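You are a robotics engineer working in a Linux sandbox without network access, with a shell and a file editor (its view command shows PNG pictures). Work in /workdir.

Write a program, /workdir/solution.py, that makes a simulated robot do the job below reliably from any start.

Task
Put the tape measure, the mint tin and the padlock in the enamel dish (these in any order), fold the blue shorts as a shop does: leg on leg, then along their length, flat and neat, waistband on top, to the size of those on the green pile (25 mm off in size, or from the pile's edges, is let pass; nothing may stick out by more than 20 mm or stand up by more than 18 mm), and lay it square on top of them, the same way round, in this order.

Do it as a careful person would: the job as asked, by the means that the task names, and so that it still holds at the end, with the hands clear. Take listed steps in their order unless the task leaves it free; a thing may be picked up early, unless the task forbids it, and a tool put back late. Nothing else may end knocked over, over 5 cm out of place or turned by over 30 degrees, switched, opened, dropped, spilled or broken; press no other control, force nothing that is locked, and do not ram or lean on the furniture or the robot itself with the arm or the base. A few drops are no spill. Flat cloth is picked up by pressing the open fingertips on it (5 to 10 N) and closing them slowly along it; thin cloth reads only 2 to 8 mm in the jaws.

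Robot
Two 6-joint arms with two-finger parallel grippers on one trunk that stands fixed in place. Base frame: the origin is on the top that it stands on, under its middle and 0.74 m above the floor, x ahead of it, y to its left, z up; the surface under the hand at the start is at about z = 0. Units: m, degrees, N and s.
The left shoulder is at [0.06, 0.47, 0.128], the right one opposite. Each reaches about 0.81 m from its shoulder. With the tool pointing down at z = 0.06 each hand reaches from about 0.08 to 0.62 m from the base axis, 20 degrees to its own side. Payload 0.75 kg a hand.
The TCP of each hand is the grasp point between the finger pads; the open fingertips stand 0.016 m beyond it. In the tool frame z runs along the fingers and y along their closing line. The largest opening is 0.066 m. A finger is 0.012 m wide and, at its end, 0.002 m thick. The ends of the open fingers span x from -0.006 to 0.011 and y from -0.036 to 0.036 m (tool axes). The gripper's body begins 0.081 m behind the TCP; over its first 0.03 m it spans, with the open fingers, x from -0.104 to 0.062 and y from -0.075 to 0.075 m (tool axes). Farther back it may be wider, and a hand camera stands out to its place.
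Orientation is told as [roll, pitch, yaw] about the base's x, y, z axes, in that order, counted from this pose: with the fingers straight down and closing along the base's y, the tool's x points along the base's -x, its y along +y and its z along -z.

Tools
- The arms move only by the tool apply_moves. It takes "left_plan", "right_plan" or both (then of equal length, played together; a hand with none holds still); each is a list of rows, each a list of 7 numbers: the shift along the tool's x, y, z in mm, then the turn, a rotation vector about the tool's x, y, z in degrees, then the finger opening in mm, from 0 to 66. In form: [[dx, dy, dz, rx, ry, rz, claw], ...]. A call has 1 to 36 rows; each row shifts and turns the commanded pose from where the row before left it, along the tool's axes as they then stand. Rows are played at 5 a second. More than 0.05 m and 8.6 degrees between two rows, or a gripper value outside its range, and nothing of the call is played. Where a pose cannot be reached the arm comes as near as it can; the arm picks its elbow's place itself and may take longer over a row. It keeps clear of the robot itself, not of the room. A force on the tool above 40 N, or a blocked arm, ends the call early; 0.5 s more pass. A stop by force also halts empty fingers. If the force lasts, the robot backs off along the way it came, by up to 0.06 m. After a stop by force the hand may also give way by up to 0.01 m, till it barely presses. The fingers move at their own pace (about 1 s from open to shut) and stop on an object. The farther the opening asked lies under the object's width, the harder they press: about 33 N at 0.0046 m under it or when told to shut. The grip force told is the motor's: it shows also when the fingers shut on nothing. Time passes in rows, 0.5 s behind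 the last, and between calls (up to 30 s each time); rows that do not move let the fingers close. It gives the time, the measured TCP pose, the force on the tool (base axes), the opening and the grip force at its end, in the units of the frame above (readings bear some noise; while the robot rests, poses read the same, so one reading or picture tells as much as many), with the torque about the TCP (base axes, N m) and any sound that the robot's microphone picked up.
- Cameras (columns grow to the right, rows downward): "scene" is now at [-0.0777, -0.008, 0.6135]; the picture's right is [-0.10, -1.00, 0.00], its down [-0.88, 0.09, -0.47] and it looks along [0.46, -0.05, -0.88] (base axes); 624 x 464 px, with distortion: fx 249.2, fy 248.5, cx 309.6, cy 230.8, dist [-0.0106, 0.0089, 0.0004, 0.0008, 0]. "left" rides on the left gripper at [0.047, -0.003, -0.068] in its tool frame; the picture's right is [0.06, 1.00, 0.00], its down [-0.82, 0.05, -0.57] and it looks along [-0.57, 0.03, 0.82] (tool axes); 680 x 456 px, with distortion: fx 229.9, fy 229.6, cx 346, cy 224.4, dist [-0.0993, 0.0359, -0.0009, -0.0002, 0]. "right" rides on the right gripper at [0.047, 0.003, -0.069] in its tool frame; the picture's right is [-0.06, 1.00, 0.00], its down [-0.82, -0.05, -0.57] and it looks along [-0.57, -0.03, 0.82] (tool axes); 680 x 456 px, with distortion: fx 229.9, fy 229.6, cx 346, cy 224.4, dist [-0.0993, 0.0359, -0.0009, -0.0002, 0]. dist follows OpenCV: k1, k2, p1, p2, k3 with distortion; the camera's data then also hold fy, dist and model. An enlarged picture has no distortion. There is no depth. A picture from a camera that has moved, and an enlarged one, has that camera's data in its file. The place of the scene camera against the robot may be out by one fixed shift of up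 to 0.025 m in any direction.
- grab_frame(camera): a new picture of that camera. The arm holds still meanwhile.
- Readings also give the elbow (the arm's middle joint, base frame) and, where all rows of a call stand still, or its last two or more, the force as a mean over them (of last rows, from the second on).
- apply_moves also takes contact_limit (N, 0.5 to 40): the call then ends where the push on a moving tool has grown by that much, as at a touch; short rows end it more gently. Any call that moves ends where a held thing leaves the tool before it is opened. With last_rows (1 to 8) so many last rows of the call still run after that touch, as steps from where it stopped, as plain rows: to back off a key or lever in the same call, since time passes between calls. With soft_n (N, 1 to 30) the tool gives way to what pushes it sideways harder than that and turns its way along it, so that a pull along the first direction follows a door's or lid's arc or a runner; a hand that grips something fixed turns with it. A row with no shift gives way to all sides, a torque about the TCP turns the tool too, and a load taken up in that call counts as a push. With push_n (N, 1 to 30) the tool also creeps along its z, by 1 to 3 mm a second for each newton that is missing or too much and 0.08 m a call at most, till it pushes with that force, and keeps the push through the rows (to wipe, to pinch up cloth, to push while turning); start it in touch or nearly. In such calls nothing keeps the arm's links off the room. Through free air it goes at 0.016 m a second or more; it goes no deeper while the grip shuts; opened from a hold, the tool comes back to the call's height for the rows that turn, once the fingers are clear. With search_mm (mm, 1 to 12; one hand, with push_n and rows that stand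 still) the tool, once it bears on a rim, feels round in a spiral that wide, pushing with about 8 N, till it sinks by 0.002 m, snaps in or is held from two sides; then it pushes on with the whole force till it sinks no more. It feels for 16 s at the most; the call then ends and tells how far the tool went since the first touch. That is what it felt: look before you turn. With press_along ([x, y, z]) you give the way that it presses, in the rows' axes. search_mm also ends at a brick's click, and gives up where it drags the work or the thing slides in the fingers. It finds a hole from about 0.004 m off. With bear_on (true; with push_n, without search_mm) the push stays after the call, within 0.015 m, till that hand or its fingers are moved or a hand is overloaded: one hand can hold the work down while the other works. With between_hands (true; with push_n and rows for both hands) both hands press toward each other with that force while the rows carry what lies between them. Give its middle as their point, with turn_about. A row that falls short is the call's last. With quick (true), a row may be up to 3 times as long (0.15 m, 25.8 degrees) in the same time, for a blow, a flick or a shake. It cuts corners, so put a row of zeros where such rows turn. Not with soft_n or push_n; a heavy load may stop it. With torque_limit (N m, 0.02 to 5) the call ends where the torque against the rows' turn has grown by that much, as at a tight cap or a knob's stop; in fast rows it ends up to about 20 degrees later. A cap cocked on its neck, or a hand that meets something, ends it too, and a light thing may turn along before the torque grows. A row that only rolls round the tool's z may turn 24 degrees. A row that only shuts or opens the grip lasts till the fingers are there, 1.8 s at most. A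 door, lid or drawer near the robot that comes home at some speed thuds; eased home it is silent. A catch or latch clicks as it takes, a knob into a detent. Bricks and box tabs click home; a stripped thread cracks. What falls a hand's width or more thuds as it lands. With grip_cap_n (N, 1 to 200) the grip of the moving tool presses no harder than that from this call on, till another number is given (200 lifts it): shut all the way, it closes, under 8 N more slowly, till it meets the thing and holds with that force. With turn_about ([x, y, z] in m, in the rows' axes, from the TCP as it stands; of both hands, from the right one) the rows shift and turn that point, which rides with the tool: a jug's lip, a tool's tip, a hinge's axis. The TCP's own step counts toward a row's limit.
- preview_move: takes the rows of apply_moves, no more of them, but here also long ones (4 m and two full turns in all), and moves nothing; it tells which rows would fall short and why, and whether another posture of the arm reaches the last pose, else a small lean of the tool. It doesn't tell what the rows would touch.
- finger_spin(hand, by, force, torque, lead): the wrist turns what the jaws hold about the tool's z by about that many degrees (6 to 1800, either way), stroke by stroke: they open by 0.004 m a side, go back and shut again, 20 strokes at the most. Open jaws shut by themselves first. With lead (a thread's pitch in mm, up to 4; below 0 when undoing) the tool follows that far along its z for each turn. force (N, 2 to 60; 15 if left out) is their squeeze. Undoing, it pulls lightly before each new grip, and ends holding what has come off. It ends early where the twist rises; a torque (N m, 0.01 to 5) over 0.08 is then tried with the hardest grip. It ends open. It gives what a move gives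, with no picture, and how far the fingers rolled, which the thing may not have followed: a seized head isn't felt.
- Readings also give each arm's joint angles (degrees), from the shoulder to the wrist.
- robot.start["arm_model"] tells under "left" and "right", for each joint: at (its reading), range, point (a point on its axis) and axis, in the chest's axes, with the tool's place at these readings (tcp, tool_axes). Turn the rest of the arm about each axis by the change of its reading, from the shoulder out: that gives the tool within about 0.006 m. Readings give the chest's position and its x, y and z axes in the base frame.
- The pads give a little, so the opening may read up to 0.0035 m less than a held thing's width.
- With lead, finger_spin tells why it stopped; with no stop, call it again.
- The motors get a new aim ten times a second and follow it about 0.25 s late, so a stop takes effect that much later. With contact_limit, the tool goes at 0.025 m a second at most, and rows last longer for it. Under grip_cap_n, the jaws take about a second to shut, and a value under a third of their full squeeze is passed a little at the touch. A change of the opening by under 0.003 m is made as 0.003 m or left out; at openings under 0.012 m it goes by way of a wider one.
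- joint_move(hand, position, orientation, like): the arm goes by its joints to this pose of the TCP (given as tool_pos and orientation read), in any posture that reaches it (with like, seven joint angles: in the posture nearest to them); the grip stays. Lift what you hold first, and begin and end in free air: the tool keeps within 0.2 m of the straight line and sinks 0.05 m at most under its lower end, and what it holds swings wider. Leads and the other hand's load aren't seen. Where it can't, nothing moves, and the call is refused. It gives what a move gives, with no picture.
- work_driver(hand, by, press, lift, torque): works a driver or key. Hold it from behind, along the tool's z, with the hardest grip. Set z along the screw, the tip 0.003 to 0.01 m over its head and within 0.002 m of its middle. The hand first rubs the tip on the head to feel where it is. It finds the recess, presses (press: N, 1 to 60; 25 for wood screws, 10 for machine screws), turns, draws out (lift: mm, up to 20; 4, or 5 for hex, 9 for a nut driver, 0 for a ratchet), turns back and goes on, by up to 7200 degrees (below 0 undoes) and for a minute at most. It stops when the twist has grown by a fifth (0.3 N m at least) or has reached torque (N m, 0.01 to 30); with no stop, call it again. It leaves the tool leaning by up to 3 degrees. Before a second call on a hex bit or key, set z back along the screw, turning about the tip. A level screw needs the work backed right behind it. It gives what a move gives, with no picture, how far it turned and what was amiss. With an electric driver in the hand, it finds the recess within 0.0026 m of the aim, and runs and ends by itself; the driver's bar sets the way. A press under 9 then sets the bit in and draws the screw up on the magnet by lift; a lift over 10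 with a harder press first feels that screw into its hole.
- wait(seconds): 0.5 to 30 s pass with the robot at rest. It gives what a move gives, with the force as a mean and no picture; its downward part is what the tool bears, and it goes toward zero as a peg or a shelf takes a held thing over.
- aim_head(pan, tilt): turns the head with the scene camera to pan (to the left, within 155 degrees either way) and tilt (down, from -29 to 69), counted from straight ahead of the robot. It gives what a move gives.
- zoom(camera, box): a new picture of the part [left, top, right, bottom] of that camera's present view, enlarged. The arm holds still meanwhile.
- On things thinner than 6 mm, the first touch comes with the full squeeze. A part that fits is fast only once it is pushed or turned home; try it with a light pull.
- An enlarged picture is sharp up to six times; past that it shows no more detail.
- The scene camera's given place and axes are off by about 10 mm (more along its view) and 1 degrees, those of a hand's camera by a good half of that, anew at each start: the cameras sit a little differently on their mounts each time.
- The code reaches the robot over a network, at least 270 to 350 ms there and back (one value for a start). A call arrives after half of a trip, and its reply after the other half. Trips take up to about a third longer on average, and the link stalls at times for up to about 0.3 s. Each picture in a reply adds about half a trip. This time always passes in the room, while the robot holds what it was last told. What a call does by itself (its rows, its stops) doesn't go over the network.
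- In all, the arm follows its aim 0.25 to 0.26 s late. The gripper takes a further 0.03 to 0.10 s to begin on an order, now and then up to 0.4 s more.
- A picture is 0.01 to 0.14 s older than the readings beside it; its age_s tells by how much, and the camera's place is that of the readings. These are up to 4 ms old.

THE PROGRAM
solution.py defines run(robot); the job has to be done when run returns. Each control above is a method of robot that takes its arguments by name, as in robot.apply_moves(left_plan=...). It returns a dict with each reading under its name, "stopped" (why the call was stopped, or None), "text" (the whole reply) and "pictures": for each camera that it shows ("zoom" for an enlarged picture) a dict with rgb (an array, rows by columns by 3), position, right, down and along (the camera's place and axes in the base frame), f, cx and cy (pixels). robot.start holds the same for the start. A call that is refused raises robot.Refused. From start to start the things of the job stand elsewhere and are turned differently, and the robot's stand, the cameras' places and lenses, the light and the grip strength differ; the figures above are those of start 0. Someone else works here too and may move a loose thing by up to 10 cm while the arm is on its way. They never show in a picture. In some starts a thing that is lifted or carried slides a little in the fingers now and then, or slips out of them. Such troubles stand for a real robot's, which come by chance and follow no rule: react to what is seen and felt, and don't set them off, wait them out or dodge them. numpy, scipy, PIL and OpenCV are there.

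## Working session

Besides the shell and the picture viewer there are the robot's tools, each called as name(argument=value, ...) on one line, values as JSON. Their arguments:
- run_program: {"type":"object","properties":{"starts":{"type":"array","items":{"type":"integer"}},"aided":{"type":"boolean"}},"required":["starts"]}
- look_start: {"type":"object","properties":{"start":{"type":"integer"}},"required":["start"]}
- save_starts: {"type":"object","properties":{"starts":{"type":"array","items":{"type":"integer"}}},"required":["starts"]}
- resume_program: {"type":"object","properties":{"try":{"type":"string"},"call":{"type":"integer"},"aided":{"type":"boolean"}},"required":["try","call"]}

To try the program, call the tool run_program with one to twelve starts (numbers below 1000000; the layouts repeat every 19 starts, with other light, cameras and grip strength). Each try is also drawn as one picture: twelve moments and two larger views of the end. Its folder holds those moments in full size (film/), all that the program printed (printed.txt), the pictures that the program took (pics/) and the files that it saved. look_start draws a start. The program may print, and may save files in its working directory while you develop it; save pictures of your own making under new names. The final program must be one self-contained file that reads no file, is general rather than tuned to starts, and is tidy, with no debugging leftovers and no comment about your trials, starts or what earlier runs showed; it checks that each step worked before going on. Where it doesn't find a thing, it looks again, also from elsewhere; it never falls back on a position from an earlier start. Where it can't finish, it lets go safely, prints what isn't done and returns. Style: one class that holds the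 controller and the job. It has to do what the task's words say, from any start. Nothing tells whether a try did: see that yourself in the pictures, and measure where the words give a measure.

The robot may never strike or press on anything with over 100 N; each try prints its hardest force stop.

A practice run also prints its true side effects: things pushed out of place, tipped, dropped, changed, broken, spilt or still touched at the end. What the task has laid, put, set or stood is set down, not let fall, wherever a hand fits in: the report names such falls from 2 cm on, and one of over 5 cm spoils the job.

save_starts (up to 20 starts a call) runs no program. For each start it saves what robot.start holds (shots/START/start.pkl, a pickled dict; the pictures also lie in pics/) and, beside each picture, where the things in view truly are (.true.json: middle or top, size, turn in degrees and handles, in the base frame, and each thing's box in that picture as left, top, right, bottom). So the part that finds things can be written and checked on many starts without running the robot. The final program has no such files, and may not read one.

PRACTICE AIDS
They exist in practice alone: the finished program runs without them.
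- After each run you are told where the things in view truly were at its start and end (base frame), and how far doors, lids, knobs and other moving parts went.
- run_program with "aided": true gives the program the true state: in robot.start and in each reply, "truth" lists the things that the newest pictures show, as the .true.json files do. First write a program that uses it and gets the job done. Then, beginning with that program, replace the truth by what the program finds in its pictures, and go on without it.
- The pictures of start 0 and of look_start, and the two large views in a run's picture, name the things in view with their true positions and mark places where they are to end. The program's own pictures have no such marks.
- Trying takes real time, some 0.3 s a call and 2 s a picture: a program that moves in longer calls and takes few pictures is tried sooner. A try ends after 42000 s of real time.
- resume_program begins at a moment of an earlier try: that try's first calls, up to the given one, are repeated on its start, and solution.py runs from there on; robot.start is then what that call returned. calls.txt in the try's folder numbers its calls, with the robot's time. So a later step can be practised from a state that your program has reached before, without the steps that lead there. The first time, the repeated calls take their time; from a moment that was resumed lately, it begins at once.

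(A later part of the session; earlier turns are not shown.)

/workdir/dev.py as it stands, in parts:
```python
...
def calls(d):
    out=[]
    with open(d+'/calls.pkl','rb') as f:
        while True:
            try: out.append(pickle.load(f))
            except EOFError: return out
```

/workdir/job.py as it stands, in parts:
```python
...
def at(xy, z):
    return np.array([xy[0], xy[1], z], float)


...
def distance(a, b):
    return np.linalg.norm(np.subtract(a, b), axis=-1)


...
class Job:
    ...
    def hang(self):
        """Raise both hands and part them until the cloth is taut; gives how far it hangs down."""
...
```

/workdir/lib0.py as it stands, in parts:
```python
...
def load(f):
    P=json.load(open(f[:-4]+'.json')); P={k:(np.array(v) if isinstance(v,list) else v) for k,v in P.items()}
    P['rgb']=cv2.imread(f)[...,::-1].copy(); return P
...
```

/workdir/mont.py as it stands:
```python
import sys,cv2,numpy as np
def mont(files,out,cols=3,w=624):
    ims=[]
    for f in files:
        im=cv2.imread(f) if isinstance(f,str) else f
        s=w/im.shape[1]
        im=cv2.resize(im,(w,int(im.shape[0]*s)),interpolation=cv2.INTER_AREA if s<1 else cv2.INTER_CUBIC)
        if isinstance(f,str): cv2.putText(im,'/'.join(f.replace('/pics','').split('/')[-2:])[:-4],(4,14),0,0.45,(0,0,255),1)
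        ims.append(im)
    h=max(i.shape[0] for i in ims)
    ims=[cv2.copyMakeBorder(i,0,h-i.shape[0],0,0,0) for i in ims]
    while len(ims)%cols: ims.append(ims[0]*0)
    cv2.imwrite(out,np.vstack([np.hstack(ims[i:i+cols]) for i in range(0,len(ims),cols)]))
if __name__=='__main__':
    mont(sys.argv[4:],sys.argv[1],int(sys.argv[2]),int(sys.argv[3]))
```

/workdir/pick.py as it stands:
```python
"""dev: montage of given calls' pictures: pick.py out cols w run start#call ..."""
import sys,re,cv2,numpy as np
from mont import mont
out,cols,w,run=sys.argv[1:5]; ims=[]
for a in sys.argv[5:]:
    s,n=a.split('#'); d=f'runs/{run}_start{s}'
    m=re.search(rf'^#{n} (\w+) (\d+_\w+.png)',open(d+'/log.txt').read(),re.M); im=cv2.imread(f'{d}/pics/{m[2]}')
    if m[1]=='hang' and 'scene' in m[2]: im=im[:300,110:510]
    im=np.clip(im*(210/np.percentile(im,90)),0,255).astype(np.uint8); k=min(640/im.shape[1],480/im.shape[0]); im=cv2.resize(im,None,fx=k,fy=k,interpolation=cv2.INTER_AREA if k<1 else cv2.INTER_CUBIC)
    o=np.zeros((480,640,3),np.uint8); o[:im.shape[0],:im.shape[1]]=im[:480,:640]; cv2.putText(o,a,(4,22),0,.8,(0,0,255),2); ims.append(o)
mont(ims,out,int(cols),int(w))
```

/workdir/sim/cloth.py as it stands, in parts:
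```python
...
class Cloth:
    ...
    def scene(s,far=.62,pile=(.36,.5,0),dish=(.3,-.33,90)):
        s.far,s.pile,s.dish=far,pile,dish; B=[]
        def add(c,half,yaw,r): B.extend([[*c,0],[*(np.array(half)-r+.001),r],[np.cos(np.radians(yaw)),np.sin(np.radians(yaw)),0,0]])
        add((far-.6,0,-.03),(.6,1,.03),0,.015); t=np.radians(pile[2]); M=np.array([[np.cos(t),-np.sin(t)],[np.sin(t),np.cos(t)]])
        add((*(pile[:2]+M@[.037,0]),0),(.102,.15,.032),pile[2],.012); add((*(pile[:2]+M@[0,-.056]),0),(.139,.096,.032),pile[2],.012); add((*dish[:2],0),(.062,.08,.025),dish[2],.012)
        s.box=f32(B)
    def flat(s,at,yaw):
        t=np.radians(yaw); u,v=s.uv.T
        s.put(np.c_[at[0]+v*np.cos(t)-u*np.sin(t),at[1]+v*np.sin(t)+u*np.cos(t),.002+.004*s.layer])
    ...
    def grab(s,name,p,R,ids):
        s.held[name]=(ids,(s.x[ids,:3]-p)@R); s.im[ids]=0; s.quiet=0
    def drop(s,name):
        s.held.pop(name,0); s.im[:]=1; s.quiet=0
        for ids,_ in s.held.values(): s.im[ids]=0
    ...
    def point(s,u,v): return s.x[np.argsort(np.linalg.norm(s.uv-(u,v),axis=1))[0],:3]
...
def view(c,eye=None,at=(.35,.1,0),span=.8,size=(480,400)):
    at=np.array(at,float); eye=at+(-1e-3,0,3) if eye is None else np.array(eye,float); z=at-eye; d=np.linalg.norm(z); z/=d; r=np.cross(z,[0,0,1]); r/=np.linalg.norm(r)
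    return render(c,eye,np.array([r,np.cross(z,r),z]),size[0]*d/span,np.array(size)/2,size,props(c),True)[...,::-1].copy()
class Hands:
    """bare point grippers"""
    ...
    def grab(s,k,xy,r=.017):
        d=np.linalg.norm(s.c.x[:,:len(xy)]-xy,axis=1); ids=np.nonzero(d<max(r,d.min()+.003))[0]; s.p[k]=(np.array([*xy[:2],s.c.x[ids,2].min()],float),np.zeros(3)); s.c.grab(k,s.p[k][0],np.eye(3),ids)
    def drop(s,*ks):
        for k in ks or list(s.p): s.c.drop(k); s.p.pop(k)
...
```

```bash
cd /workdir/sim && ls && cat cloth.py fake.py
```

```text
cloth.py
e1.py
e2.py
e3.py
f1.py
f2.py
fake.py
heaps
jit.py
packet.npy
s2_0.npy
s2_1.npy
s2_2.npy
s2_3.npy
s3_0.npy
s3_1.npy
s3_2.npy
s3_3.npy
s4_0.npy
s4_1.npy
s4_2.npy
s4_3.npy
s6_0.npy
s6_1.npy
s6_2.npy
s6_3.npy
smoke.py
t1.py
t2.py
t3.py
t4.py
t5.py
t6.py
t7.py
t8.py
u1.py
"""Local stand-in for the shorts (XPBD), for trying motions cheaply."""
import numpy as np,cv2,pickle
from jit import jit
f32=lambda a:np.ascontiguousarray(a,np.float32); i32=lambda a:np.ascontiguousarray(a,np.int32)
v4=lambda a:f32(np.c_[a,np.zeros(len(a))])
@jit
def near(P:'V',n:'i',Q:'V',m:'i',same:'i',r:'v',head:'I',nxt:'I',out:'I',cap:'i'):
    for i in range(32768): head[i]=-1
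    for i in range(m):
        c=(Q[i]+4.)/r; h=(int(X(c))&31)+32*(int(Y(c))&31)+1024*(int(Z(c))&31); nxt[i]=head[h]; head[h]=i
    k=0; r2=r*r
    for i in range(n):
        p=P[i]; c=(p+4.)/r; cx=int(X(c)); cy=int(Y(c)); cz=int(Z(c)); lo=-1
        if same==1: lo=i
        for a in range(cx-1,cx+2):
            for b in range(cy-1,cy+2):
                for d in range(cz-1,cz+2):
                    j=head[(a&31)+32*(b&31)+1024*(d&31)]
                    while j>lo:
                        e=Q[j]-p
                        if dot(e,e)<r2 and k<cap: out[2*k]=i; out[2*k+1]=j; k+=1
                        j=nxt[j]
    return k
@jit
def contacts(x:'V',vel:'V',T:'I',E:'I',A:'I',na:'i',B:'I',nb:'i',reach:'v',ahead:'v',CI:'I',CW:'V',CN:'V',A2:'I',B2:'I',cnt:'I',cap:'i'):
    k=0; k2=0
    for q in range(na):
        i=A[2*q]; t=3*A[2*q+1]; a=T[t]; b=T[t+1]; c=T[t+2]
        if i==a or i==b or i==c or k>=cap: continue
        e=x[b]-x[a]; f=x[c]-x[a]; p=x[i]-x[a]; ee=dot(e,e); ef=dot(e,f); ff=dot(f,f); pe=dot(p,e); pf=dot(p,f); D=1./(ee*ff-ef*ef+1e-14)
        u=max((pe*ff-pf*ef)*D,0.); w=max((pf*ee-pe*ef)*D,0.); s=1./max(u+w,1.); u*=s; w*=s
        d=p-u*e-w*f; L=sqrt(dot(d,d))+1e-9; rv=vel[i]-vel[a]
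        if L<reach+ahead*sqrt(dot(rv,rv)):
            A2[2*k2]=i; A2[2*k2+1]=A[2*q+1]; k2+=1
            CI[4*k]=i; CI[4*k+1]=a; CI[4*k+2]=b; CI[4*k+3]=c; CW[k]=vec(1.,u+w-1.,-u,-w); CN[k]=d/L; k+=1
    cnt[0]=k2; k2=0
    for q in range(nb):
        t=2*B[2*q]; i=E[t]; a=E[t+1]; t=2*B[2*q+1]; b=E[t]; c=E[t+1]
        if i==b or i==c or a==b or a==c or k>=cap: continue
        e=x[a]-x[i]; f=x[c]-x[b]; p=x[i]-x[b]; ee=dot(e,e); ef=dot(e,f); ff=dot(f,f); pe=dot(p,e); pf=dot(p,f)
        u=min(max((ef*pf-pe*ff)/(ee*ff-ef*ef+1e-12),0.),1.); w=min(max((ef*u+pf)/ff,0.),1.); u=min(max((ef*w-pe)/ee,0.),1.)
        d=p+u*e-w*f; L=sqrt(dot(d,d))+1e-9; rv=.5*(vel[i]+vel[a]-vel[b]-vel[c])
        if L<reach+ahead*sqrt(dot(rv,rv)):
            B2[2*k2]=B[2*q]; B2[2*k2+1]=B[2*q+1]; k2+=1
            if u>.04 and u<.96 and w>.04 and w<.96:
                CI[4*k]=i; CI[4*k+1]=a; CI[4*k+2]=b; CI[4*k+3]=c; CW[k]=vec(1.-u,u,w-1.,-w); CN[k]=d/L; k+=1
    cnt[1]=k2
    return k
@jit
def advance(x:'V',vel:'V',old:'V',im:'F',n:'i',E:'I',L0:'F',ne:'i',H:'I',K:'F',nh:'i',CI:'I',CW:'V',CN:'V',nc:'i',steps:'i',dt:'v',thick:'v',mu:'v',mut:'v',drag:'v',soft:'v',visc:'v',box:'V',nbox:'i'):
    g=vec(0.,0.,-9.81,0.)*dt
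    for st in range(steps):
        for q in range(nh):
            a=H[4*q]; b=H[4*q+1]; c=H[4*q+2]; i=H[4*q+3]
            ac=x[a]-x[c]; ai=x[a]-x[i]; bc=x[b]-x[c]; bi=x[b]-x[i]; e=x[i]-x[c]
            n1=cross(ac,ai); n2=cross(bi,bc); q1=dot(n1,n1)+1e-10; q2=dot(n2,n2)+1e-10; le=sqrt(dot(e,e)); e=e/le
            s=sqrt(max(.5-.5*dot(n1,n2)/sqrt((q1-1e-10)*(q2-1e-10)+1e-24),0.)); s=s*(2.+s*s*s)
            if dot(cross(n1,n2),e)<0.: s=-s
            s*=K[q]*dt; n1*=s/q1; n2*=s/q2
            vel[a]+=le*n1*im[a]; vel[b]+=le*n2*im[b]; vel[c]+=(dot(ai,e)*n1+dot(bi,e)*n2)*im[c]; vel[i]-=(dot(ac,e)*n1+dot(bc,e)*n2)*im[i]
        for i in range(n):
            old[i]=x[i]
            if im[i]>0.: vel[i]=vel[i]*(1.-drag*dt)+g
            x[i]+=vel[i]*dt
        for it in range(2):
            for q in range(ne):
                a=E[2*q]; b=E[2*q+1]; e=x[a]-x[b]; s=1.-L0[q]/sqrt(dot(e,e))
                s=max(s,0.)+soft*min(s,0.)+.3*min(s+.12,0.)
                e=(e*s+visc*(e-old[a]+old[b]))/(im[a]+im[b]+1e-6); x[a]-=e*im[a]; x[b]+=e*im[b]
            for q in range(nc):
                i=CI[4*q]; a=CI[4*q+1]; b=CI[4*q+2]; c=CI[4*q+3]; w=CW[q]; nn=CN[q]
                d=X(w)*x[i]+Y(w)*x[a]+Z(w)*x[b]+W(w)*x[c]; pen=thick-dot(d,nn)
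                if pen>0.:
                    d-=X(w)*old[i]+Y(w)*old[a]+Z(w)*old[b]+W(w)*old[c]; s=dot(d,nn); pen=max(min(pen,.00015-s),0.); d-=s*nn
                    wi=w*vec(im[i],im[a],im[b],im[c]); s=w*wi
                    d=(pen*nn-d*min(1.,mu*pen/sqrt(dot(d,d)+1e-18)))/(X(s)+Y(s)+Z(s)+W(s)+.02)
                    x[i]+=X(wi)*d; x[a]+=Y(wi)*d; x[b]+=Z(wi)*d; x[c]+=W(wi)*d
            for q in range(nbox):
                mid=box[3*q]; half=box[3*q+1]; ax=box[3*q+2]; ay=vec(-Y(ax),X(ax),0.,0.); rad=W(half); top=Z(mid+half)+rad
                for i in range(n):
                    if Z(x[i])<top and im[i]>0.:
                        d=x[i]-mid; d=vec(dot(d,ax),dot(d,ay),Z(d),0.); d-=min(max(d,-half),half); le=sqrt(dot(d,d))+1e-9; pen=min(rad-le,.003)
                        if pen>0.:
                            nn=(X(d)*ax+Y(d)*ay+vec(0.,0.,Z(d),0.))/le; d=x[i]-old[i]; d-=dot(d,nn)*nn
                            x[i]+=pen*nn-d*min(1.,mut*pen/sqrt(dot(d,d)+1e-18))
        for i in range(n): vel[i]=(x[i]-old[i])/dt
@jit
def raster(P:'V',T:'I',nt:'i',wd:'i',ht:'i',out:'V'):
    for t in range(nt):
        a=P[T[3*t]]; b=P[T[3*t+1]]; c=P[T[3*t+2]]; lo=min(a,min(b,c)); hi=min(max(a,max(b,c)),vec(float(wd-1),float(ht-1),1e9,0.))
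        if Z(lo)<=0.: continue
        lo=max(lo,0.); e=b-a; f=c-a; D=1./(X(e)*Y(f)-Y(e)*X(f)+1e-12)
        for y in range(int(Y(lo)),int(Y(hi))+1):
            py=float(y)-Y(a)
            for i in range(int(X(lo)),int(X(hi))+1):
                px=float(i)-X(a); u=(px*Y(f)-py*X(f))*D; w=(X(e)*py-Y(e)*px)*D
                if u>=0. and w>=0. and u+w<=1.:
                    z=Z(a+u*e+w*f)
                    if z>Z(out[y*wd+i]): out[y*wd+i]=vec(u,w,z,float(t))
SIDE_V=[0,.04,.085,.16,.22,.28,.36,.485]; SIDE_U=[.19,.19,.213,.243,.261,.276,.289,.303]; RISE=.29; LEN=.485; GAP=.05
side=lambda v:np.interp(v,SIDE_V,SIDE_U); inner=lambda v:np.interp(v,[RISE,LEN],[0,GAP])
def mesh(h):
    vs=np.r_[np.linspace(0,RISE,round(RISE/h/.87)+1),np.linspace(RISE,LEN,round((LEN-RISE)/h/.87)+1)[1:]]
    ids={}; P=[]; T=[]; rng=np.random.default_rng(0)
    for lay in(0,1):
        for sg in(1,-1):
            rows=[]
            for r,v in enumerate(vs):
                a,b=inner(v),side(v); u=np.arange(.5*((r+lay)%2)*h,1,h); u=np.r_[a,u[(u>a+.45*h)&(u<b-.5*h)],b]
                for _ in range(2): u[1:-1]=.5*u[1:-1]+.25*(u[2:]+u[:-2])
                row=[]
                for k,uu in enumerate(u):
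                    seam=k==len(u)-1 or (k==0 and v>=RISE-1e-9); key=(round(sg*uu,5)+0.,round(v,5),.5 if seam else lay)
                    if key not in ids: ids[key]=len(P); P.append((key[0],v+(0<r<len(vs)-1 and 0<k<len(u)-1)*rng.uniform(-.1,.1)*h,key[2]))
                    row.append((uu,ids[key]))
                rows.append(row)
            for A,B in zip(rows,rows[1:]):
                i=j=0
                while i<len(A)-1 or j<len(B)-1:
                    if j==len(B)-1 or(i<len(A)-1 and abs(A[i+1][0]-B[j][0])<abs(B[j+1][0]-A[i][0])): t=[A[i][1],A[i+1][1],B[j][1]]; i+=1
                    else: t=[A[i][1],B[j+1][1],B[j][1]]; j+=1
                    T.append(t if (sg>0)==(lay==1) else t[::-1])
    return np.array(P),np.array(T)
class Cloth:
    def __init__(s,h=.019,c=.02,seam=0,mu=.6,mut=.5,drag=1.5,thick=.002,soft=.06,sub=4):
        s.soft,s.sub=soft,sub
        P,T=mesh(h); s.uv=P[:,:2]; s.layer=P[:,2]; s.T=i32(T); s.n=len(P); s.h=h; s.mu,s.mut,s.drag,s.thick=mu,mut,drag,thick
        opp={}
        for a,b,d in T: opp[a,b]=d; opp[b,d]=a; opp[d,a]=b
        E=sorted({(min(k),max(k)) for k in opp}); s.E=i32(np.random.default_rng(0).permutation(E)); s.L0=f32(np.linalg.norm(s.uv[s.E[:,0]]-s.uv[s.E[:,1]],axis=1))
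        s.H=i32([(opp[a,b],opp[b,a],a,b) for a,b in E if (a,b) in opp and (b,a) in opp]); U=s.uv[s.H]
        cr=lambda a,b:abs(a[:,0]*b[:,1]-a[:,1]*b[:,0])/2; e=U[:,3]-U[:,2]; A=cr(U[:,0]-U[:,2],e)+cr(U[:,1]-U[:,2],e)
        U=s.uv[T]; s.area=cr(U[:,1]-U[:,0],U[:,2]-U[:,0]).sum()
        s.K=f32(9.81*c**3*(e**2).sum(1)/A/(s.area/s.n)*np.where((s.layer[s.H[:,2:]]==.5).all(1),seam,1))
        s.cap=400000; z=lambda n:np.zeros(n,np.int32); s.buf=[z(2*s.cap) for _ in range(6)]; s.head=z(32768); s.nxt=z(len(E)); s.cnt=z(2)
        s.CI=z(4*s.cap); s.CW=np.zeros((s.cap,4),np.float32); s.CN=s.CW.copy(); s.old=np.zeros((s.n,4),np.float32)
        s.scene(); s.flat((.12,0),0)
    def scene(s,far=.62,pile=(.36,.5,0),dish=(.3,-.33,90)):
        s.far,s.pile,s.dish=far,pile,dish; B=[]
        def add(c,half,yaw,r): B.extend([[*c,0],[*(np.array(half)-r+.001),r],[np.cos(np.radians(yaw)),np.sin(np.radians(yaw)),0,0]])
        add((far-.6,0,-.03),(.6,1,.03),0,.015); t=np.radians(pile[2]); M=np.array([[np.cos(t),-np.sin(t)],[np.sin(t),np.cos(t)]])
        add((*(pile[:2]+M@[.037,0]),0),(.102,.15,.032),pile[2],.012); add((*(pile[:2]+M@[0,-.056]),0),(.139,.096,.032),pile[2],.012); add((*dish[:2],0),(.062,.08,.025),dish[2],.012)
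        s.box=f32(B)
    def flat(s,at,yaw):
        t=np.radians(yaw); u,v=s.uv.T
        s.put(np.c_[at[0]+v*np.cos(t)-u*np.sin(t),at[1]+v*np.sin(t)+u*np.cos(t),.002+.004*s.layer])
    def put(s,x): s.x=v4(x[:,:3]); s.v=s.x*0; s.im=np.ones(s.n,np.float32); s.held={}; s.quiet=0
    def grab(s,name,p,R,ids):
        s.held[name]=(ids,(s.x[ids,:3]-p)@R); s.im[ids]=0; s.quiet=0
    def drop(s,name):
        s.held.pop(name,0); s.im[:]=1; s.quiet=0
        for ids,_ in s.held.values(): s.im[ids]=0
    def tick(s,poses={}):
        """20 ms"""
        for k,(ids,loc) in s.held.items():
            p,R=poses[k]; s.v[ids,:3]=(p+loc@R.T-s.x[ids,:3])/.02
            if abs(s.v[ids]).max(initial=0)>1e-3: s.quiet=0
        if s.quiet>10: return
        x=s.x; A,B,A2,B2,A3,B3=s.buf; x0=x.copy()
        na=near(x,s.n,f32(x[s.T].mean(1)),len(s.T),0,s.h*1.15,s.head,s.nxt,A,s.cap); m=f32(x[s.E].mean(1)); nb=near(m,len(m),m,len(m),1,s.h*1.15,s.head,s.nxt,B,s.cap)
        contacts(x,s.v,s.T,s.E,A,na,B,nb,s.thick+.002,.03,s.CI,s.CW,s.CN,A2,B2,s.cnt,s.cap); na,nb=map(int,s.cnt)
        for _ in range(5):
            nc=contacts(x,s.v,s.T,s.E,A2,na,B2,nb,s.thick+.0005,.006,s.CI,s.CW,s.CN,A3,B3,s.cnt,s.cap)
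            advance(x,s.v,s.old,s.im,s.n,s.E,s.L0,len(s.E),s.H,s.K,len(s.H),s.CI,s.CW,s.CN,nc,s.sub,.004/s.sub,s.thick,s.mu,s.mut,s.drag,s.soft,.01,s.box,len(s.box)//3)
        s.nc=nc; s.quiet=s.quiet+1 if np.percentile(abs(x-x0).max(1),99)<.0002 else 0
    def point(s,u,v): return s.x[np.argsort(np.linalg.norm(s.uv-(u,v),axis=1))[0],:3]
def texture(u,v):
    u=abs(u); line=lambda d,w=.0009:np.exp(-.5*(d/w)**2); trip=lambda d:line(d)+line(abs(d)-.005)
    return 1-.08*np.minimum(1,(line(v-.015)+trip(v-.045))*(np.sin(u*250)>-.5)+line(v-LEN+.016)+(v>.045)*(v<RISE)*line(u-.003))
def render(c,pos,axes,f,centre,size,extra=(),debug=False):
    W,H=size; X=c.x[:,:3].astype(float); V=[X]; T=[c.T]; col=[]; n=c.n
    for v,t,k in extra: V.append(v); T.append(t+n); n+=len(v); col+=[k]*len(t)
    V=np.vstack(V); T=i32(np.vstack(T)); L=(V-pos)@axes.T; iz=np.where(L[:,2]>.02,1/np.maximum(L[:,2],.02),-1)
    out=np.zeros((H*W,4),np.float32); raster(v4(np.c_[L[:,:2]*iz[:,None]*f+centre,iz]),T,len(T),W,H,out)
    gy,gx=np.mgrid[:H,:W]; ray=np.c_[(gx.ravel()-centre[0])/f,(gy.ravel()-centre[1])/f,np.ones(W*H)]@axes; t=-(pos[2]+.003)/np.minimum(ray[:,2],-1e-6)
    tab=pos[0]+t*ray[:,0]<c.far; im=np.where(tab[:,None],[[215,210,200]],[[130,105,75]]).astype(np.float32)
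    hit=(out[:,2]>0)&(~tab|(out[:,2]>1/t)); tid=out[:,3].astype(int); N=np.cross(V[T[:,1]]-V[T[:,0]],V[T[:,2]]-V[T[:,0]]); N/=np.linalg.norm(N,axis=1)[:,None]+1e-12
    light=np.array([.45,.4,.8]); m=hit&(tid>=len(c.T))
    if m.any(): im[m]=np.array(col)[tid[m]-len(c.T)]*(.5+.6*abs(N[tid[m]]@light))[:,None]
    m=hit&(tid<len(c.T)); w=np.c_[1-out[m,0]-out[m,1],out[m,:2]][...,None]; tri=T[tid[m]]; VN=np.zeros_like(X)
    for k in range(3): np.add.at(VN,c.T[:,k],N[:len(c.T)])
    nn=(np.where((c.layer[tri]==.5)[...,None],6*N[tid[m]][:,None],VN[tri])*w).sum(1); nn/=np.linalg.norm(nn,axis=1)[:,None]+1e-9; nn*=-np.sign((N[tid[m]]*ray[m]).sum(1))[:,None]
    uv=(c.uv[tri]*w).sum(1); base=np.tile([75.,110,160],(len(uv),1))
    if debug: base[uv[:,0]<0]=(110,150,190); base[uv[:,1]<.04]+=(110,20,-60); base[uv[:,1]>LEN-.02]+=(0,80,-60)
    im[m]=base*((.5+.62*np.maximum(nn@light,-.2))*texture(*uv.T))[:,None]; im=im.reshape(H,W,3)
    dep=np.where(hit,1/np.maximum(out[:,2],1e-3),np.minimum(t,3)).reshape(H,W).astype(np.float32)
    im*=1-np.clip((dep-cv2.GaussianBlur(dep,(0,0),1.5))*(150 if debug else 60),0,.5 if debug else .25)[...,None]
    return np.clip(im,0,255).astype(np.uint8)
def prism(poly,z0,z1):
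    n=len(poly); V=np.r_[np.c_[poly,np.full(n,z1)],np.c_[poly,np.full(n,z0)],[[*np.mean(poly,0),z1]]]
    return V,np.array([t for i in range(n) for j in[(i+1)%n] for t in([i,j,2*n],[i,j,n+i],[j,n+j,n+i])])
def props(c):
    def place(P,q): t=np.radians(q[2]); return np.array(P)@np.array([[np.cos(t),np.sin(t)],[-np.sin(t),np.cos(t)]])+q[:2]
    return [(*prism(place([(-.137,-.151),(.137,-.151),(.137,.123),(-.05,.158),(-.056,.057),(-.094,.038),(-.137,.038)],c.pile),0,.026),(125,132,80)),
            (*prism(place([(-.062,-.08),(.062,-.08),(.062,.08),(-.062,.08)],c.dish),0,.023),(150,30,25)),
            (*prism([(.055*np.cos(a),.055*np.sin(a)) for a in np.arange(0,6.28,.4)],0,.02),(50,50,55))]
def view(c,eye=None,at=(.35,.1,0),span=.8,size=(480,400)):
    at=np.array(at,float); eye=at+(-1e-3,0,3) if eye is None else np.array(eye,float); z=at-eye; d=np.linalg.norm(z); z/=d; r=np.cross(z,[0,0,1]); r/=np.linalg.norm(r)
    return render(c,eye,np.array([r,np.cross(z,r),z]),size[0]*d/span,np.array(size)/2,size,props(c),True)[...,::-1].copy()
class Hands:
    """bare point grippers"""
    def __init__(s,c): s.c=c; s.p={}
    def grab(s,k,xy,r=.017):
        d=np.linalg.norm(s.c.x[:,:len(xy)]-xy,axis=1); ids=np.nonzero(d<max(r,d.min()+.003))[0]; s.p[k]=(np.array([*xy[:2],s.c.x[ids,2].min()],float),np.zeros(3)); s.c.grab(k,s.p[k][0],np.eye(3),ids)
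    def drop(s,*ks):
        for k in ks or list(s.p): s.c.drop(k); s.p.pop(k)
    def go(s,speed=.2,T=0,**to):
        from scipy.spatial.transform import Rotation as Rot
        a=dict(s.p); b={k:(np.array(to[k][:3],float),np.radians(np.r_[to[k][3:],0,0,0][:3]) if len(to[k])>3 else a[k][1]) if k in to else a[k] for k in a}
        n=int(max([T]+[np.linalg.norm(b[k][0]-a[k][0])/speed for k in a]+[abs(b[k][1]-a[k][1]).max()/.9 for k in a])/.02)+1
        for t in np.linspace(0,1,n+1)[1:]: s.c.tick({k:(a[k][0]+t*(b[k][0]-a[k][0]),Rot.from_euler('zyx',a[k][1]+t*(b[k][1]-a[k][1])).as_matrix()) for k in a})
        s.p=b
"""Stand-in robot over the local cloth model."""
import sys,json; sys.path[:0]=['/workdir','/workdir/sim']
from cloth import *
import cloth as CL
from job import *
from mont import mont
cv2.setNumThreads(1)
LAY={int(k):v for k,v in json.load(open('/workdir/layouts.json')).items() if v['pile']}
CAM=json.load(open('/workdir/runs/007_start9/pics/019_scene.json'))
def boxmesh(p,R,lo,hi):
    V,T=prism([(lo[0],lo[1]),(hi[0],lo[1]),(hi[0],hi[1]),(lo[0],hi[1])],lo[2],hi[2]); return p+V@R.T,np.r_[T,[[4,5,6],[4,6,7]]],(45,45,50)
def rod(a,b,r):
    z=unit(b-a); x=unit(np.cross(z,[.01,.02,1])); return boxmesh(a,np.c_[x,np.cross(z,x),z],(-r,-r,0),(r,r,distance(a,b)))
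BODY=np.array([(x,y,-.081) for x in np.linspace(-.104,.062,6) for y in np.linspace(-.075,.075,5) if abs(y)<.04 or abs(x)<.04])
class Fake:
    class Refused(Exception): pass
    def __init__(s,layout,seed=0,**kw):
        s.rng=np.random.default_rng(seed); L=LAY[layout]; s.c=Cloth(**kw); s.c.scene(L['far'] or .605,tuple(L['pile']),tuple(L['dish'])); s.L=L
        s.t=0; s.notes=[]; s.claw={h:66. for h in HANDS}; s.layers={h:0 for h in HANDS}; s.uv={}; s.ids={}; s.film=[]; s.slip=None; s.noise=.002
        j=Job.__new__(Job); s.P={h:j.rest_pose(h)[:2] for h in HANDS}; s.start=s.reply(); s.off={h:s.rng.normal(0,s.noise,3)*(1,1,0) for h in HANDS}
    def job(s,cls=Job):
        j=cls(s); j.overview=j.frame('scene'); j.far_edge=s.c.far; d=s.c.dish; j.dish=(np.array(d[:2]),d[2]+90); p=s.c.pile
        j.pile=(p[:2]-turned((.139,.155),p[2]),p[2]); return j
    def note(s,m):
        if not any(n.split(' ',1)[1]==m and s.t-float(n.split()[0])<4 for n in s.notes): s.notes.append(f'{s.t:.0f} {m}')
    def reply(s,stopped=None,text=''):
        r=dict(stopped=stopped,text=text,time=s.t,pictures={})
        for h in HANDS:
            p,R=s.P[h]; r[h+'_tool_pos']=list(p); r[h+'_orientation']=list(Rot.from_matrix(R@FINGERS_DOWN).as_euler('xyz',degrees=True))
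            r[h+'_grip_width']=max(s.claw[h]/1000,.0013*s.layers[h]); r[h+'_contact_force']=[0,0,0]
        return r
    def tips(s): return {h:(p+TIP*R[:,2]+s.off[h]+.002*UP,R) for h,(p,R) in s.P.items()}
    def idle(s,T):
        tips=s.tips()
        for _ in range(int(T/.02)): s.c.tick(tips)
        s.t+=T
    def ground(s,p):
        q=s.c.pile; return .032 if depth_in(placed(FOLDED-(.139,.155),(np.array(q[:2]),q[2])),p)>-.003 else .025 if Job.inset(p[:2],(np.array(s.c.dish[:2]),s.c.dish[2]+90))>0 else 0. if p[0]<s.c.far else -.7
    def links(s,h):
        p,R=s.P[h]; q=Job.joints(h,p,R); return SHOULDER[h],SHOULDER[h]+UPPER_ARM*np.r_[np.sin(q[1])*heading(np.degrees(q[0])),np.cos(q[1])],p-WRIST*R[:,2],p-.09*R[:,2]
    def check(s):
        text=''; pts={}
        for h in HANDS:
            p,R=s.P[h]; q=np.degrees(Job.joints(h,p,R))
            if Job.slack(h,p,R)<-.011: s.note(h+' out of reach'); text='out of reach'
            if q[4]>126 or q[1]>81.2: s.note(f'{h} joint limit {"bend" if q[4]>126 else "lift"}')
            if abs(q[5])>170: s.note(h+' roll limit')
            if abs(q[3])>90 or q[4]<6: s.note(h+' WRIST FLIP')
            B=p+BODY@R.T
            if any(b[2]<s.ground(b)+.003 for b in B[B[:,2]<.04]): s.note(h+' body hits ground')
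            t=p+TIP*R[:,2]
            if t[2]<s.ground(t)-.004: s.note(h+' tip hits ground')
            L=s.links(h); A=np.vstack([np.linspace(a,b,8) for a,b in zip(L,L[1:])]); pts[h]=np.r_[np.c_[A,np.full(len(A),.035)],np.c_[B,np.full(len(B),.012)],[[*t,.01]]]
            if (distance(pts[h][:,:2],0)-pts[h][:,3]).min()<.04: s.note(h+' near post')
        a,b=pts.values()
        if (distance(a[:,None,:3],b[None,:,:3])-a[:,3:]-b[:,3]).min()<.005: s.note('arms collide')
        return text
    def grasp(s,h,opening):
        c=s.c; p,R=s.tips()[h]; d=c.x[:,:3]-p; y=unit(R[:2,1]); a=d[:,:2]@y; b=d[:,:2]@turned(y,90)
        cand=np.nonzero((abs(a)<max(.014,opening*.0004))&(abs(b)<.013)&(d[:,2]>-.012)&(c.im>0))[0]; cand=cand[np.argsort(np.hypot(a[cand],.6*b[cand]))]; groups=[]
        for i in cand:
            g=[g for g in groups if distance(c.uv[g[0]],c.uv[i])<.042 and c.layer[g[0]]==c.layer[i] and (np.sign(c.uv[g[0],0])*np.sign(c.uv[i,0])>=0)]
            if not g: groups.append([i])
            elif len(g[0])<2: g[0].append(i)
        groups=sorted(groups,key=lambda g:-c.x[g[0],2])[:10]; s.layers[h]=max(sum(c.layer[g[0]]!=.5 for g in groups),len(groups)>0)
        if groups:
            ids=s.ids[h]=np.concatenate(groups); c.grab(h,p,R,ids); s.uv[h]=sorted({(int(round(c.uv[g[0],0]*25))*4,int(round(c.uv[g[0],1]*25))*4) for g in groups})
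    def apply_moves(s,left_plan=None,right_plan=None,push_n=None,press_along=(0,0,1),**kw):
        plans={h:p for h,p in zip(HANDS,(left_plan,right_plan)) if p}; text=''; s.idle(.16); opening=dict(s.claw); stopped=None
        pull=push_n and all(s.claw[h]==0 for h in plans); way={h:s.P[h][1]@press_along for h in plans}
        if pull: pass
        elif push_n:
            for h in plans:
                p,R=s.P[h]; t=p+TIP*R[:,2]; w=R@press_along; s.P[h]=(p+w*min(.08,(t[2]-s.ground(t)-.001)/-w[2]),R)
            s.t+=1.5
        for rows in zip(*plans.values()):
            A=dict(s.P)
            for r in rows:
                if np.linalg.norm(r[:3])>50 or np.linalg.norm(r[3:6])>8.6 or not 0<=r[6]<=66: raise s.Refused(str(r))
            for t in np.arange(1,11)/10:
                for h,r in zip(plans,rows): s.P[h]=(A[h][0]+A[h][1]@r[:3]*t/1000,A[h][1]@Rot.from_rotvec(np.array(r[3:6])*t,degrees=True).as_matrix())
                s.c.tick(s.tips())
                if pull:
                    c=s.c; a,b=[s.ids[h] for h in HANDS]; st=1.016+.4*((distance(c.x[a,None,:3],c.x[None,b,:3])-distance(c.uv[a,None],c.uv[None,b])).max()-.006)
                    for h in plans: A[h]=(A[h][0]+way[h]*.0028*push_n*.02*np.clip((1.016-st)/.004,-1,1),A[h][1])
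            s.t+=.2; text=s.check() or text
            for h,r in zip(plans,rows):
                if r[6]<3<=s.claw[h]: s.grasp(h,opening[h])
                if r[6]>8 and s.layers[h]: s.c.drop(h); s.layers[h]=0
                s.claw[h]=r[6]
            if len(s.c.held)==2:
                c=s.c; st=distance(c.x[c.E[:,0]],c.x[c.E[:,1]])/c.L0; k=np.sort(st)[-25]
                if k>1.10: s.note('taut')
                if k>1.25: s.note('OVERSTRETCH'); s.slip=(0,'left')
            if s.slip and s.t>s.slip[0] and s.layers[s.slip[1]] and s.P[s.slip[1]][0][2]>.06:
                s.c.drop(s.slip[1]); s.layers[s.slip[1]]=0; s.slip=None; stopped='the held thing left the tool'; break
        s.idle(.66); r=s.reply(stopped,text)
        if push_n and not pull:
            for h in plans: r[h+'_tool_pos']=list(s.P[h][0]+.004*UP)
        return r
    def joint_move(s,hand,position,orientation,like=None):
        s.P[hand]=(np.array(position),Rot.from_euler('xyz',orientation,degrees=True).as_matrix()@FINGERS_DOWN); s.t+=3; return s.reply()
    def shot(s,name,f,centre,size):
        s.idle(.16); ex=props(s.c)
        for h in HANDS:
            p,R=s.P[h]; L=s.links(h); ex+=[rod(a,b,.028) for a,b in zip(L,L[1:])]+[boxmesh(p,R,(-.04,-.075,-.11),(.06,.075,-.081)),boxmesh(p,R,(-.007,-.008-s.claw[h]/2000,-.081),(.009,.008+s.claw[h]/2000,.012))]
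        rgb=render(s.c,np.array(CAM['position']),np.array([CAM[k] for k in('right','down','along')]),f,centre,size,ex)
        rgb=np.clip(rgb+s.rng.normal(0,1.5,(*rgb.shape[:2],1)),0,255).astype(np.uint8); s.idle(.3); r=s.reply()
        r['pictures'][name]={k:np.array(CAM[k]) for k in('position','right','down','along')}|dict(rgb=rgb,f=f,cx=centre[0],cy=centre[1]); s.last=rgb; return r
    def grab_frame(s,camera): return s.shot(camera,CAM['f'],np.array([CAM['cx'],CAM['cy']]),(624,464))
    def zoom(s,camera,box):
        w,h=box[2]-box[0],box[3]-box[1]; k=min(624/w,464/h); return s.shot('zoom',CAM['f']*k,(np.array([CAM['cx'],CAM['cy']])-box[:2])*k,(int(w*k),int(h*k)))
    def snap(s,text='',y=.03,span=.85):
        im=view(s.c,at=(.36,y,0),span=span,size=(400,290))
        for i,t in enumerate(f'{s.t:.0f}s {text}'.split('\n')): cv2.putText(im,t,(3,13+14*i),0,.45,(255,255,255) if i==0 else (0,0,200))
        s.film.append(im)
    def heap(s,seed):
        import os; f=f'/workdir/sim/heaps/{seed}.npy'; c=s.c
        if not os.path.exists(f):
            g=np.random.default_rng(seed); keep=c.far,c.pile,c.dish; c.scene(.9,(5,5,0),(5,-5,0)); c.flat((0.1,0),0); H=Hands(c)
            p=c.x[g.integers(c.n),:2] if seed%2 else c.point(g.normal(0,.05),g.normal(.25,.04))[:2]; H.grab('a',p); H.go(.5,a=(.3,0,.75)); H.go(T=1)
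            H.go(.4,a=(*g.normal((.3,0),.03),.2)); H.drop(); H.go(T=1.5); os.makedirs('/workdir/sim/heaps',exist_ok=True); x=c.x[:,:3].copy(); x[:,:2]=turned(x[:,:2]-x[:,:2].mean(0),g.uniform(0,360)); np.save(f,x); c.scene(*keep)
        c.put(np.load(f)+at(s.L['heap'],.001))
```

```bash
cd /workdir && export OMP_NUM_THREADS=1 OPENBLAS_NUM_THREADS=1 && python pick.py v/a.png 4 470 015 58#150 59#128 59#135 59#146 67#104 67#112 67#120 67#127 75#120 75#128 75#138 75#145 && cat sim/e3.py && python - <<'E'
import json
L=json.load(open('layouts.json'))
for k,v in L.items(): print(k,v)
from dev import *
c=calls('runs/015_start62')
t=c[102]['reply']['truth']
for x in t: print(x)
E
```

```text
from fake import *
from multiprocessing import Pool
import traceback
class Plain(Job):
    def lay_flat(s):
        span,lane=s.span(),s.folding_lane()
        s.carry(*[s.abreast(x,z,span,lane) for x,z in[(.61,.495),(.56,.455),(.48,.425),(.225,.1),(.135,.004)]]); s.park(*HANDS)
def run(a):
    k,cls=a; r=Fake(k,k,soft=.3,sub=5,c=.012); j=r.job(cls); c=r.c; L=r.L
    c.scene(.9,(5,5,0),(5,-5,0)); c.flat((.55,.03),180)
    am=r.apply_moves
    try:
        j.pinch(j.end_grips([np.array((.55,.03-.187)),np.array((.55,.03+.187))])); d=j.hang()
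        c.scene(L['far'],tuple(L['pile']),tuple(L['dish']))
        def spy(**kw):
            o=am(**kw); r.film.append(view(c,(.0,-.3,.7),(.45,.1,.1),1.0,(400,290))); return o
        r.film.append(view(c,(.0,-.3,.7),(.45,.1,.2),1.0,(400,290))); r.apply_moves=spy
        t=r.t; j.lay_flat(); r.film.pop(); r.snap(f'{k} {cls.__name__}',.12); print(k,d,r.t-t,r.notes,fit_shape(j.survey(),FLAT))
    except Exception: print(traceback.format_exc()[-120:])
    return r.film if cls is Job else r.film[-1:]
mont(sum(Pool(2).map(run,[(int(k),c) for k in sys.argv[1:] for c in(Job,Plain)],1),[]),'/workdir/v/a.png',6,320)
0 {'pile': [0.416, 0.495, 17.0], 'dish': [0.31, -0.36, 90.0], 'heap': [0.348, 0.095], 'far': None}
1 {'pile': [0.35, 0.453, 18.0], 'dish': [0.327, -0.295, -171.0], 'heap': [0.358, 0.049], 'far': 0.604}
2 {'pile': [0.366, 0.449, 11.0], 'dish': [0.26, -0.31, 90.0], 'heap': [0.354, 0.136], 'far': 0.602}
3 {'pile': [0.343, 0.541, 12.0], 'dish': [0.26, -0.31, 90.0], 'heap': [0.367, 0.13], 'far': None}
4 {'pile': [0.396, 0.553, -13.0], 'dish': [0.31, -0.31, 90.0], 'heap': [0.412, 0.06], 'far': 0.652}
5 {'pile': [0.335, 0.604, 8.0], 'dish': [0.26, -0.31, 90.0], 'heap': [0.337, 0.089], 'far': None}
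6 {'pile': [0.372, 0.485, 7.0], 'dish': [0.31, -0.36, 90.0], 'heap': [0.378, 0.015], 'far': None}
7 {'pile': [0.347, 0.385, 7.0], 'dish': [0.38, -0.334, -29.0], 'heap': [0.337, 0.067], 'far': 0.654}
8 {'pile': None, 'dish': [0.26, -0.31, 90.0], 'heap': [0.299, 0.111], 'far': None}
9 {'pile': [0.361, 0.594, -2.0], 'dish': [0.361, -0.381, 11.0], 'heap': [0.312, 0.116], 'far': 0.608}
10 {'pile': [0.362, 0.445, -20.0], 'dish': [0.392, -0.389, 81.0], 'heap': [0.404, 0.053], 'far': 0.656}
11 {'pile': [0.355, 0.506, 3.0], 'dish': [0.31, -0.36, 90.0], 'heap': [0.385, 0.028], 'far': 0.658}
12 {'pile': [0.34, 0.474, 20.0], 'dish': [0.334, -0.347, -180.0], 'heap': [0.279, 0.11], 'far': None}
13 {'pile': [0.335, 0.487, 18.0], 'dish': [0.26, -0.36, 90.0], 'heap': [0.337, 0.065], 'far': 0.6}
14 {'pile': [0.36, 0.544, 2.0], 'dish': [0.26, -0.31, 90.0], 'heap': [0.225, 0.079], 'far': 0.606}
15 {'pile': [0.334, 0.439, 12.0], 'dish': [0.31, -0.31, 90.0], 'heap': [0.324, 0.136], 'far': 0.652}
16 {'pile': [0.344, 0.532, -3.0], 'dish': [0.26, -0.31, 90.0], 'heap': [0.282, 0.111], 'far': 0.602}
17 {'pile': [0.331, 0.466, 11.0], 'dish': [0.31, -0.36, 90.0], 'heap': [0.386, 0.064], 'far': None}
18 {'pile': [0.328, 0.453, 13.0], 'dish': [0.31, -0.36, 90.0], 'heap': [0.289, 0.009], 'far': 0.656}
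{'name': 'tape measure', 'centre': [0.229, -0.283, 0.014], 'size': [0.049, 0.046, 0.02], 'yaw': 90.0, 'tilt': 0, 'foot_top_z': [0.004, 0.024]}
{'name': 'pocket dish', 'top': [0.26, -0.31, 0.004], 'size': [0.119, 0.154], 'yaw': 90.0}
{'name': 'mint tin', 'centre': [0.302, -0.308, 0.013], 'size': [0.058, 0.036, 0.018], 'yaw': 87.0, 'tilt': 0, 'foot_top_z': [0.004, 0.022]}
{'name': 'padlock', 'centre': [0.232, -0.334, 0.012], 'size': [0.036, 0.06, 0.016], 'yaw': 87.0, 'tilt': 0, 'foot_top_z': [0.004, 0.02]}
{'name': 'blue shorts', 'centre': [0.345, 0.079, 0.003], 'corners': [[0.555, -0.231, 0.007], [0.603, 0.36, 0.001], [0.122, 0.288, 0.008], [0.119, -0.099, 0.01]], 'top_z': 0.027, 'own_corners': [[0.555, -0.231, 0.007], [0.603, 0.345, 0.004], [0.125, 0.28, 0.012], [0.115, -0.082, 0.01]], 'lies_open': 0.94, 'neck': [0.113, 0.105, 0.002]}
{'name': 'folded green shorts', 'centre': [0.335, 0.604, 0.024], 'size': [0.317, 0.278, 0.016], 'yaw': 98.0, 'tilt': 0, 'foot_top_z': [0.016, 0.032]}
{'name': 'folded green shorts', 'centre': [0.34, 0.613, 0.008], 'size': [0.317, 0.278, 0.016], 'yaw': 95.0, 'tilt': 0, 'foot_top_z': [-0.003, 0.018]}
{'name': 'enamel dish', 'centre': [0.26, -0.31, 0.013], 'size': [0.125, 0.16, 0.025], 'yaw': 90.0, 'tilt': 0, 'foot_top_z': [0.0, 0.025]}
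```

View /workdir/v/a.png

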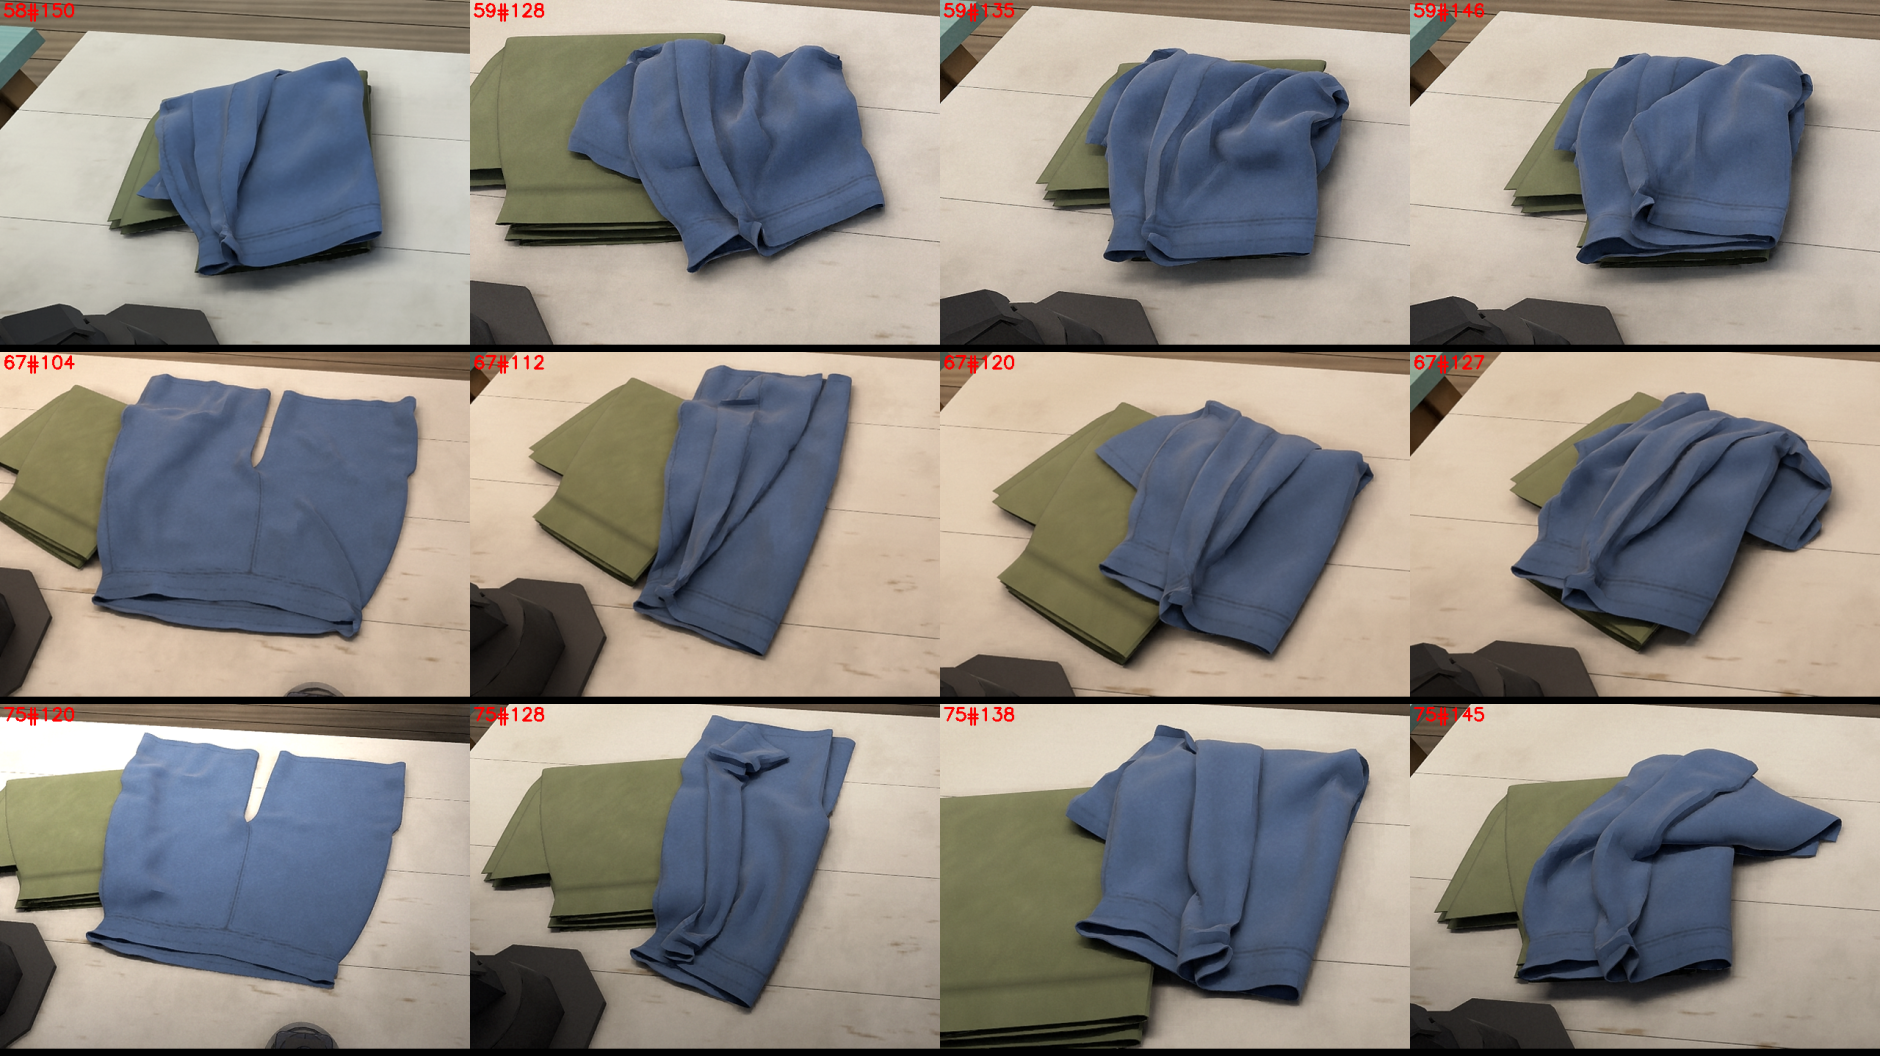

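```bash
cd /workdir
cd sim && cat > g1.py <<'E'
from fake import *
from multiprocessing import Pool
def top(c,t='',y=.1,x=.36):
    im=view(c,at=(x,y,0),span=.8,size=(400,300)); cv2.putText(im,t,(3,13),0,.45,(0,0,200)); return im
def side(c,t='',eye=(0,-.4,.6),at=(.35,.1,.15)):
    im=view(c,eye,at,.8,(400,300)); cv2.putText(im,t,(3,13),0,.45,(0,0,200)); return im
def run(a):
    name,cc,far,dx=a; c=Cloth(soft=.3,sub=5,c=cc); c.scene(.9,(5,5,0),(5,-5,0)); c.flat((.115,.08),0); H=Hands(c); F=[]
    if name=='old':
        A={'r':np.array([.139,.08-.17]),'l':np.array([.115+.33,.08-.265])}; B={'r':np.array([.139,.08+.155]),'l':np.array([.445,.08+.25])}
        for k in A: H.grab(k,A[k])
        for t in np.linspace(0,np.pi,7)[1:]:
            H.go(.15,**{k:at(A[k]+(1-np.cos(t))/2*(B[k]-A[k]),.014+.17*distance(A[k],B[k])*np.sin(t)) for k in A})
        H.drop(); H.go(T=1); return [top(c,f'old {cc}')]
    H.grab('c',(.135,.08),.012); H.grab('x',(.115+far,.08),.012 if far<.3 else .032)
    def go(x,y,z,s=.2): H.go(s,c=(.135+x,y,z),x=(.115+far+x,y,z))
    go(0,.08,.2); go(.03+dx,.2,.38); H.go(T=.5); F.append(side(c,str(a)))
    go(.03+dx*.8,.14,.27); go(.03+dx*.25,-.03,.10); go(.03,-.12,.012); H.drop(); H.go(T=1); F.append(top(c))
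    S=c.point(.26,.27); H.grab('r',(.145+.27,-.105),.012); H.grab('l',S[:2],.013); w=distance(S[:2],(.415,-.105))
    def go(x,y,z,s=.2): H.go(s,r=(x,y,z),l=(x,y+w,z))
    go(.40,-.1,.15); go(.3,0,.34); go(.2,.1,.33); H.go(T=.7); F.append(side(c,'',(.9,.1,.4),(.2,.2,.2)))
    go(.26,.1,.27); go(.45,.1,.06); go(.50,.1,.014); H.drop(); H.go(T=1); F.append(top(c,'',.2))
    x=c.x.copy(); c.x[:,2]=.05-c.x[:,2]; F.append(top(c,'under',.2))
    return F
R=Pool(2).map(run,[('new',.012,.27,0),('new',.012,.27,.1),('new',.016,.27,.1),('new',.012,.38,0),('old',.012,0,0),('old',.016,0,0),('old',.009,0,0)],1)
mont(sum(R,[]),'/workdir/v/a.png',5,380)
E
export OMP_NUM_THREADS=1 OPENBLAS_NUM_THREADS=1; time python g1.py
```

```text
real	0m49.638s
user	1m36.476s
sys	0m0.316s
```

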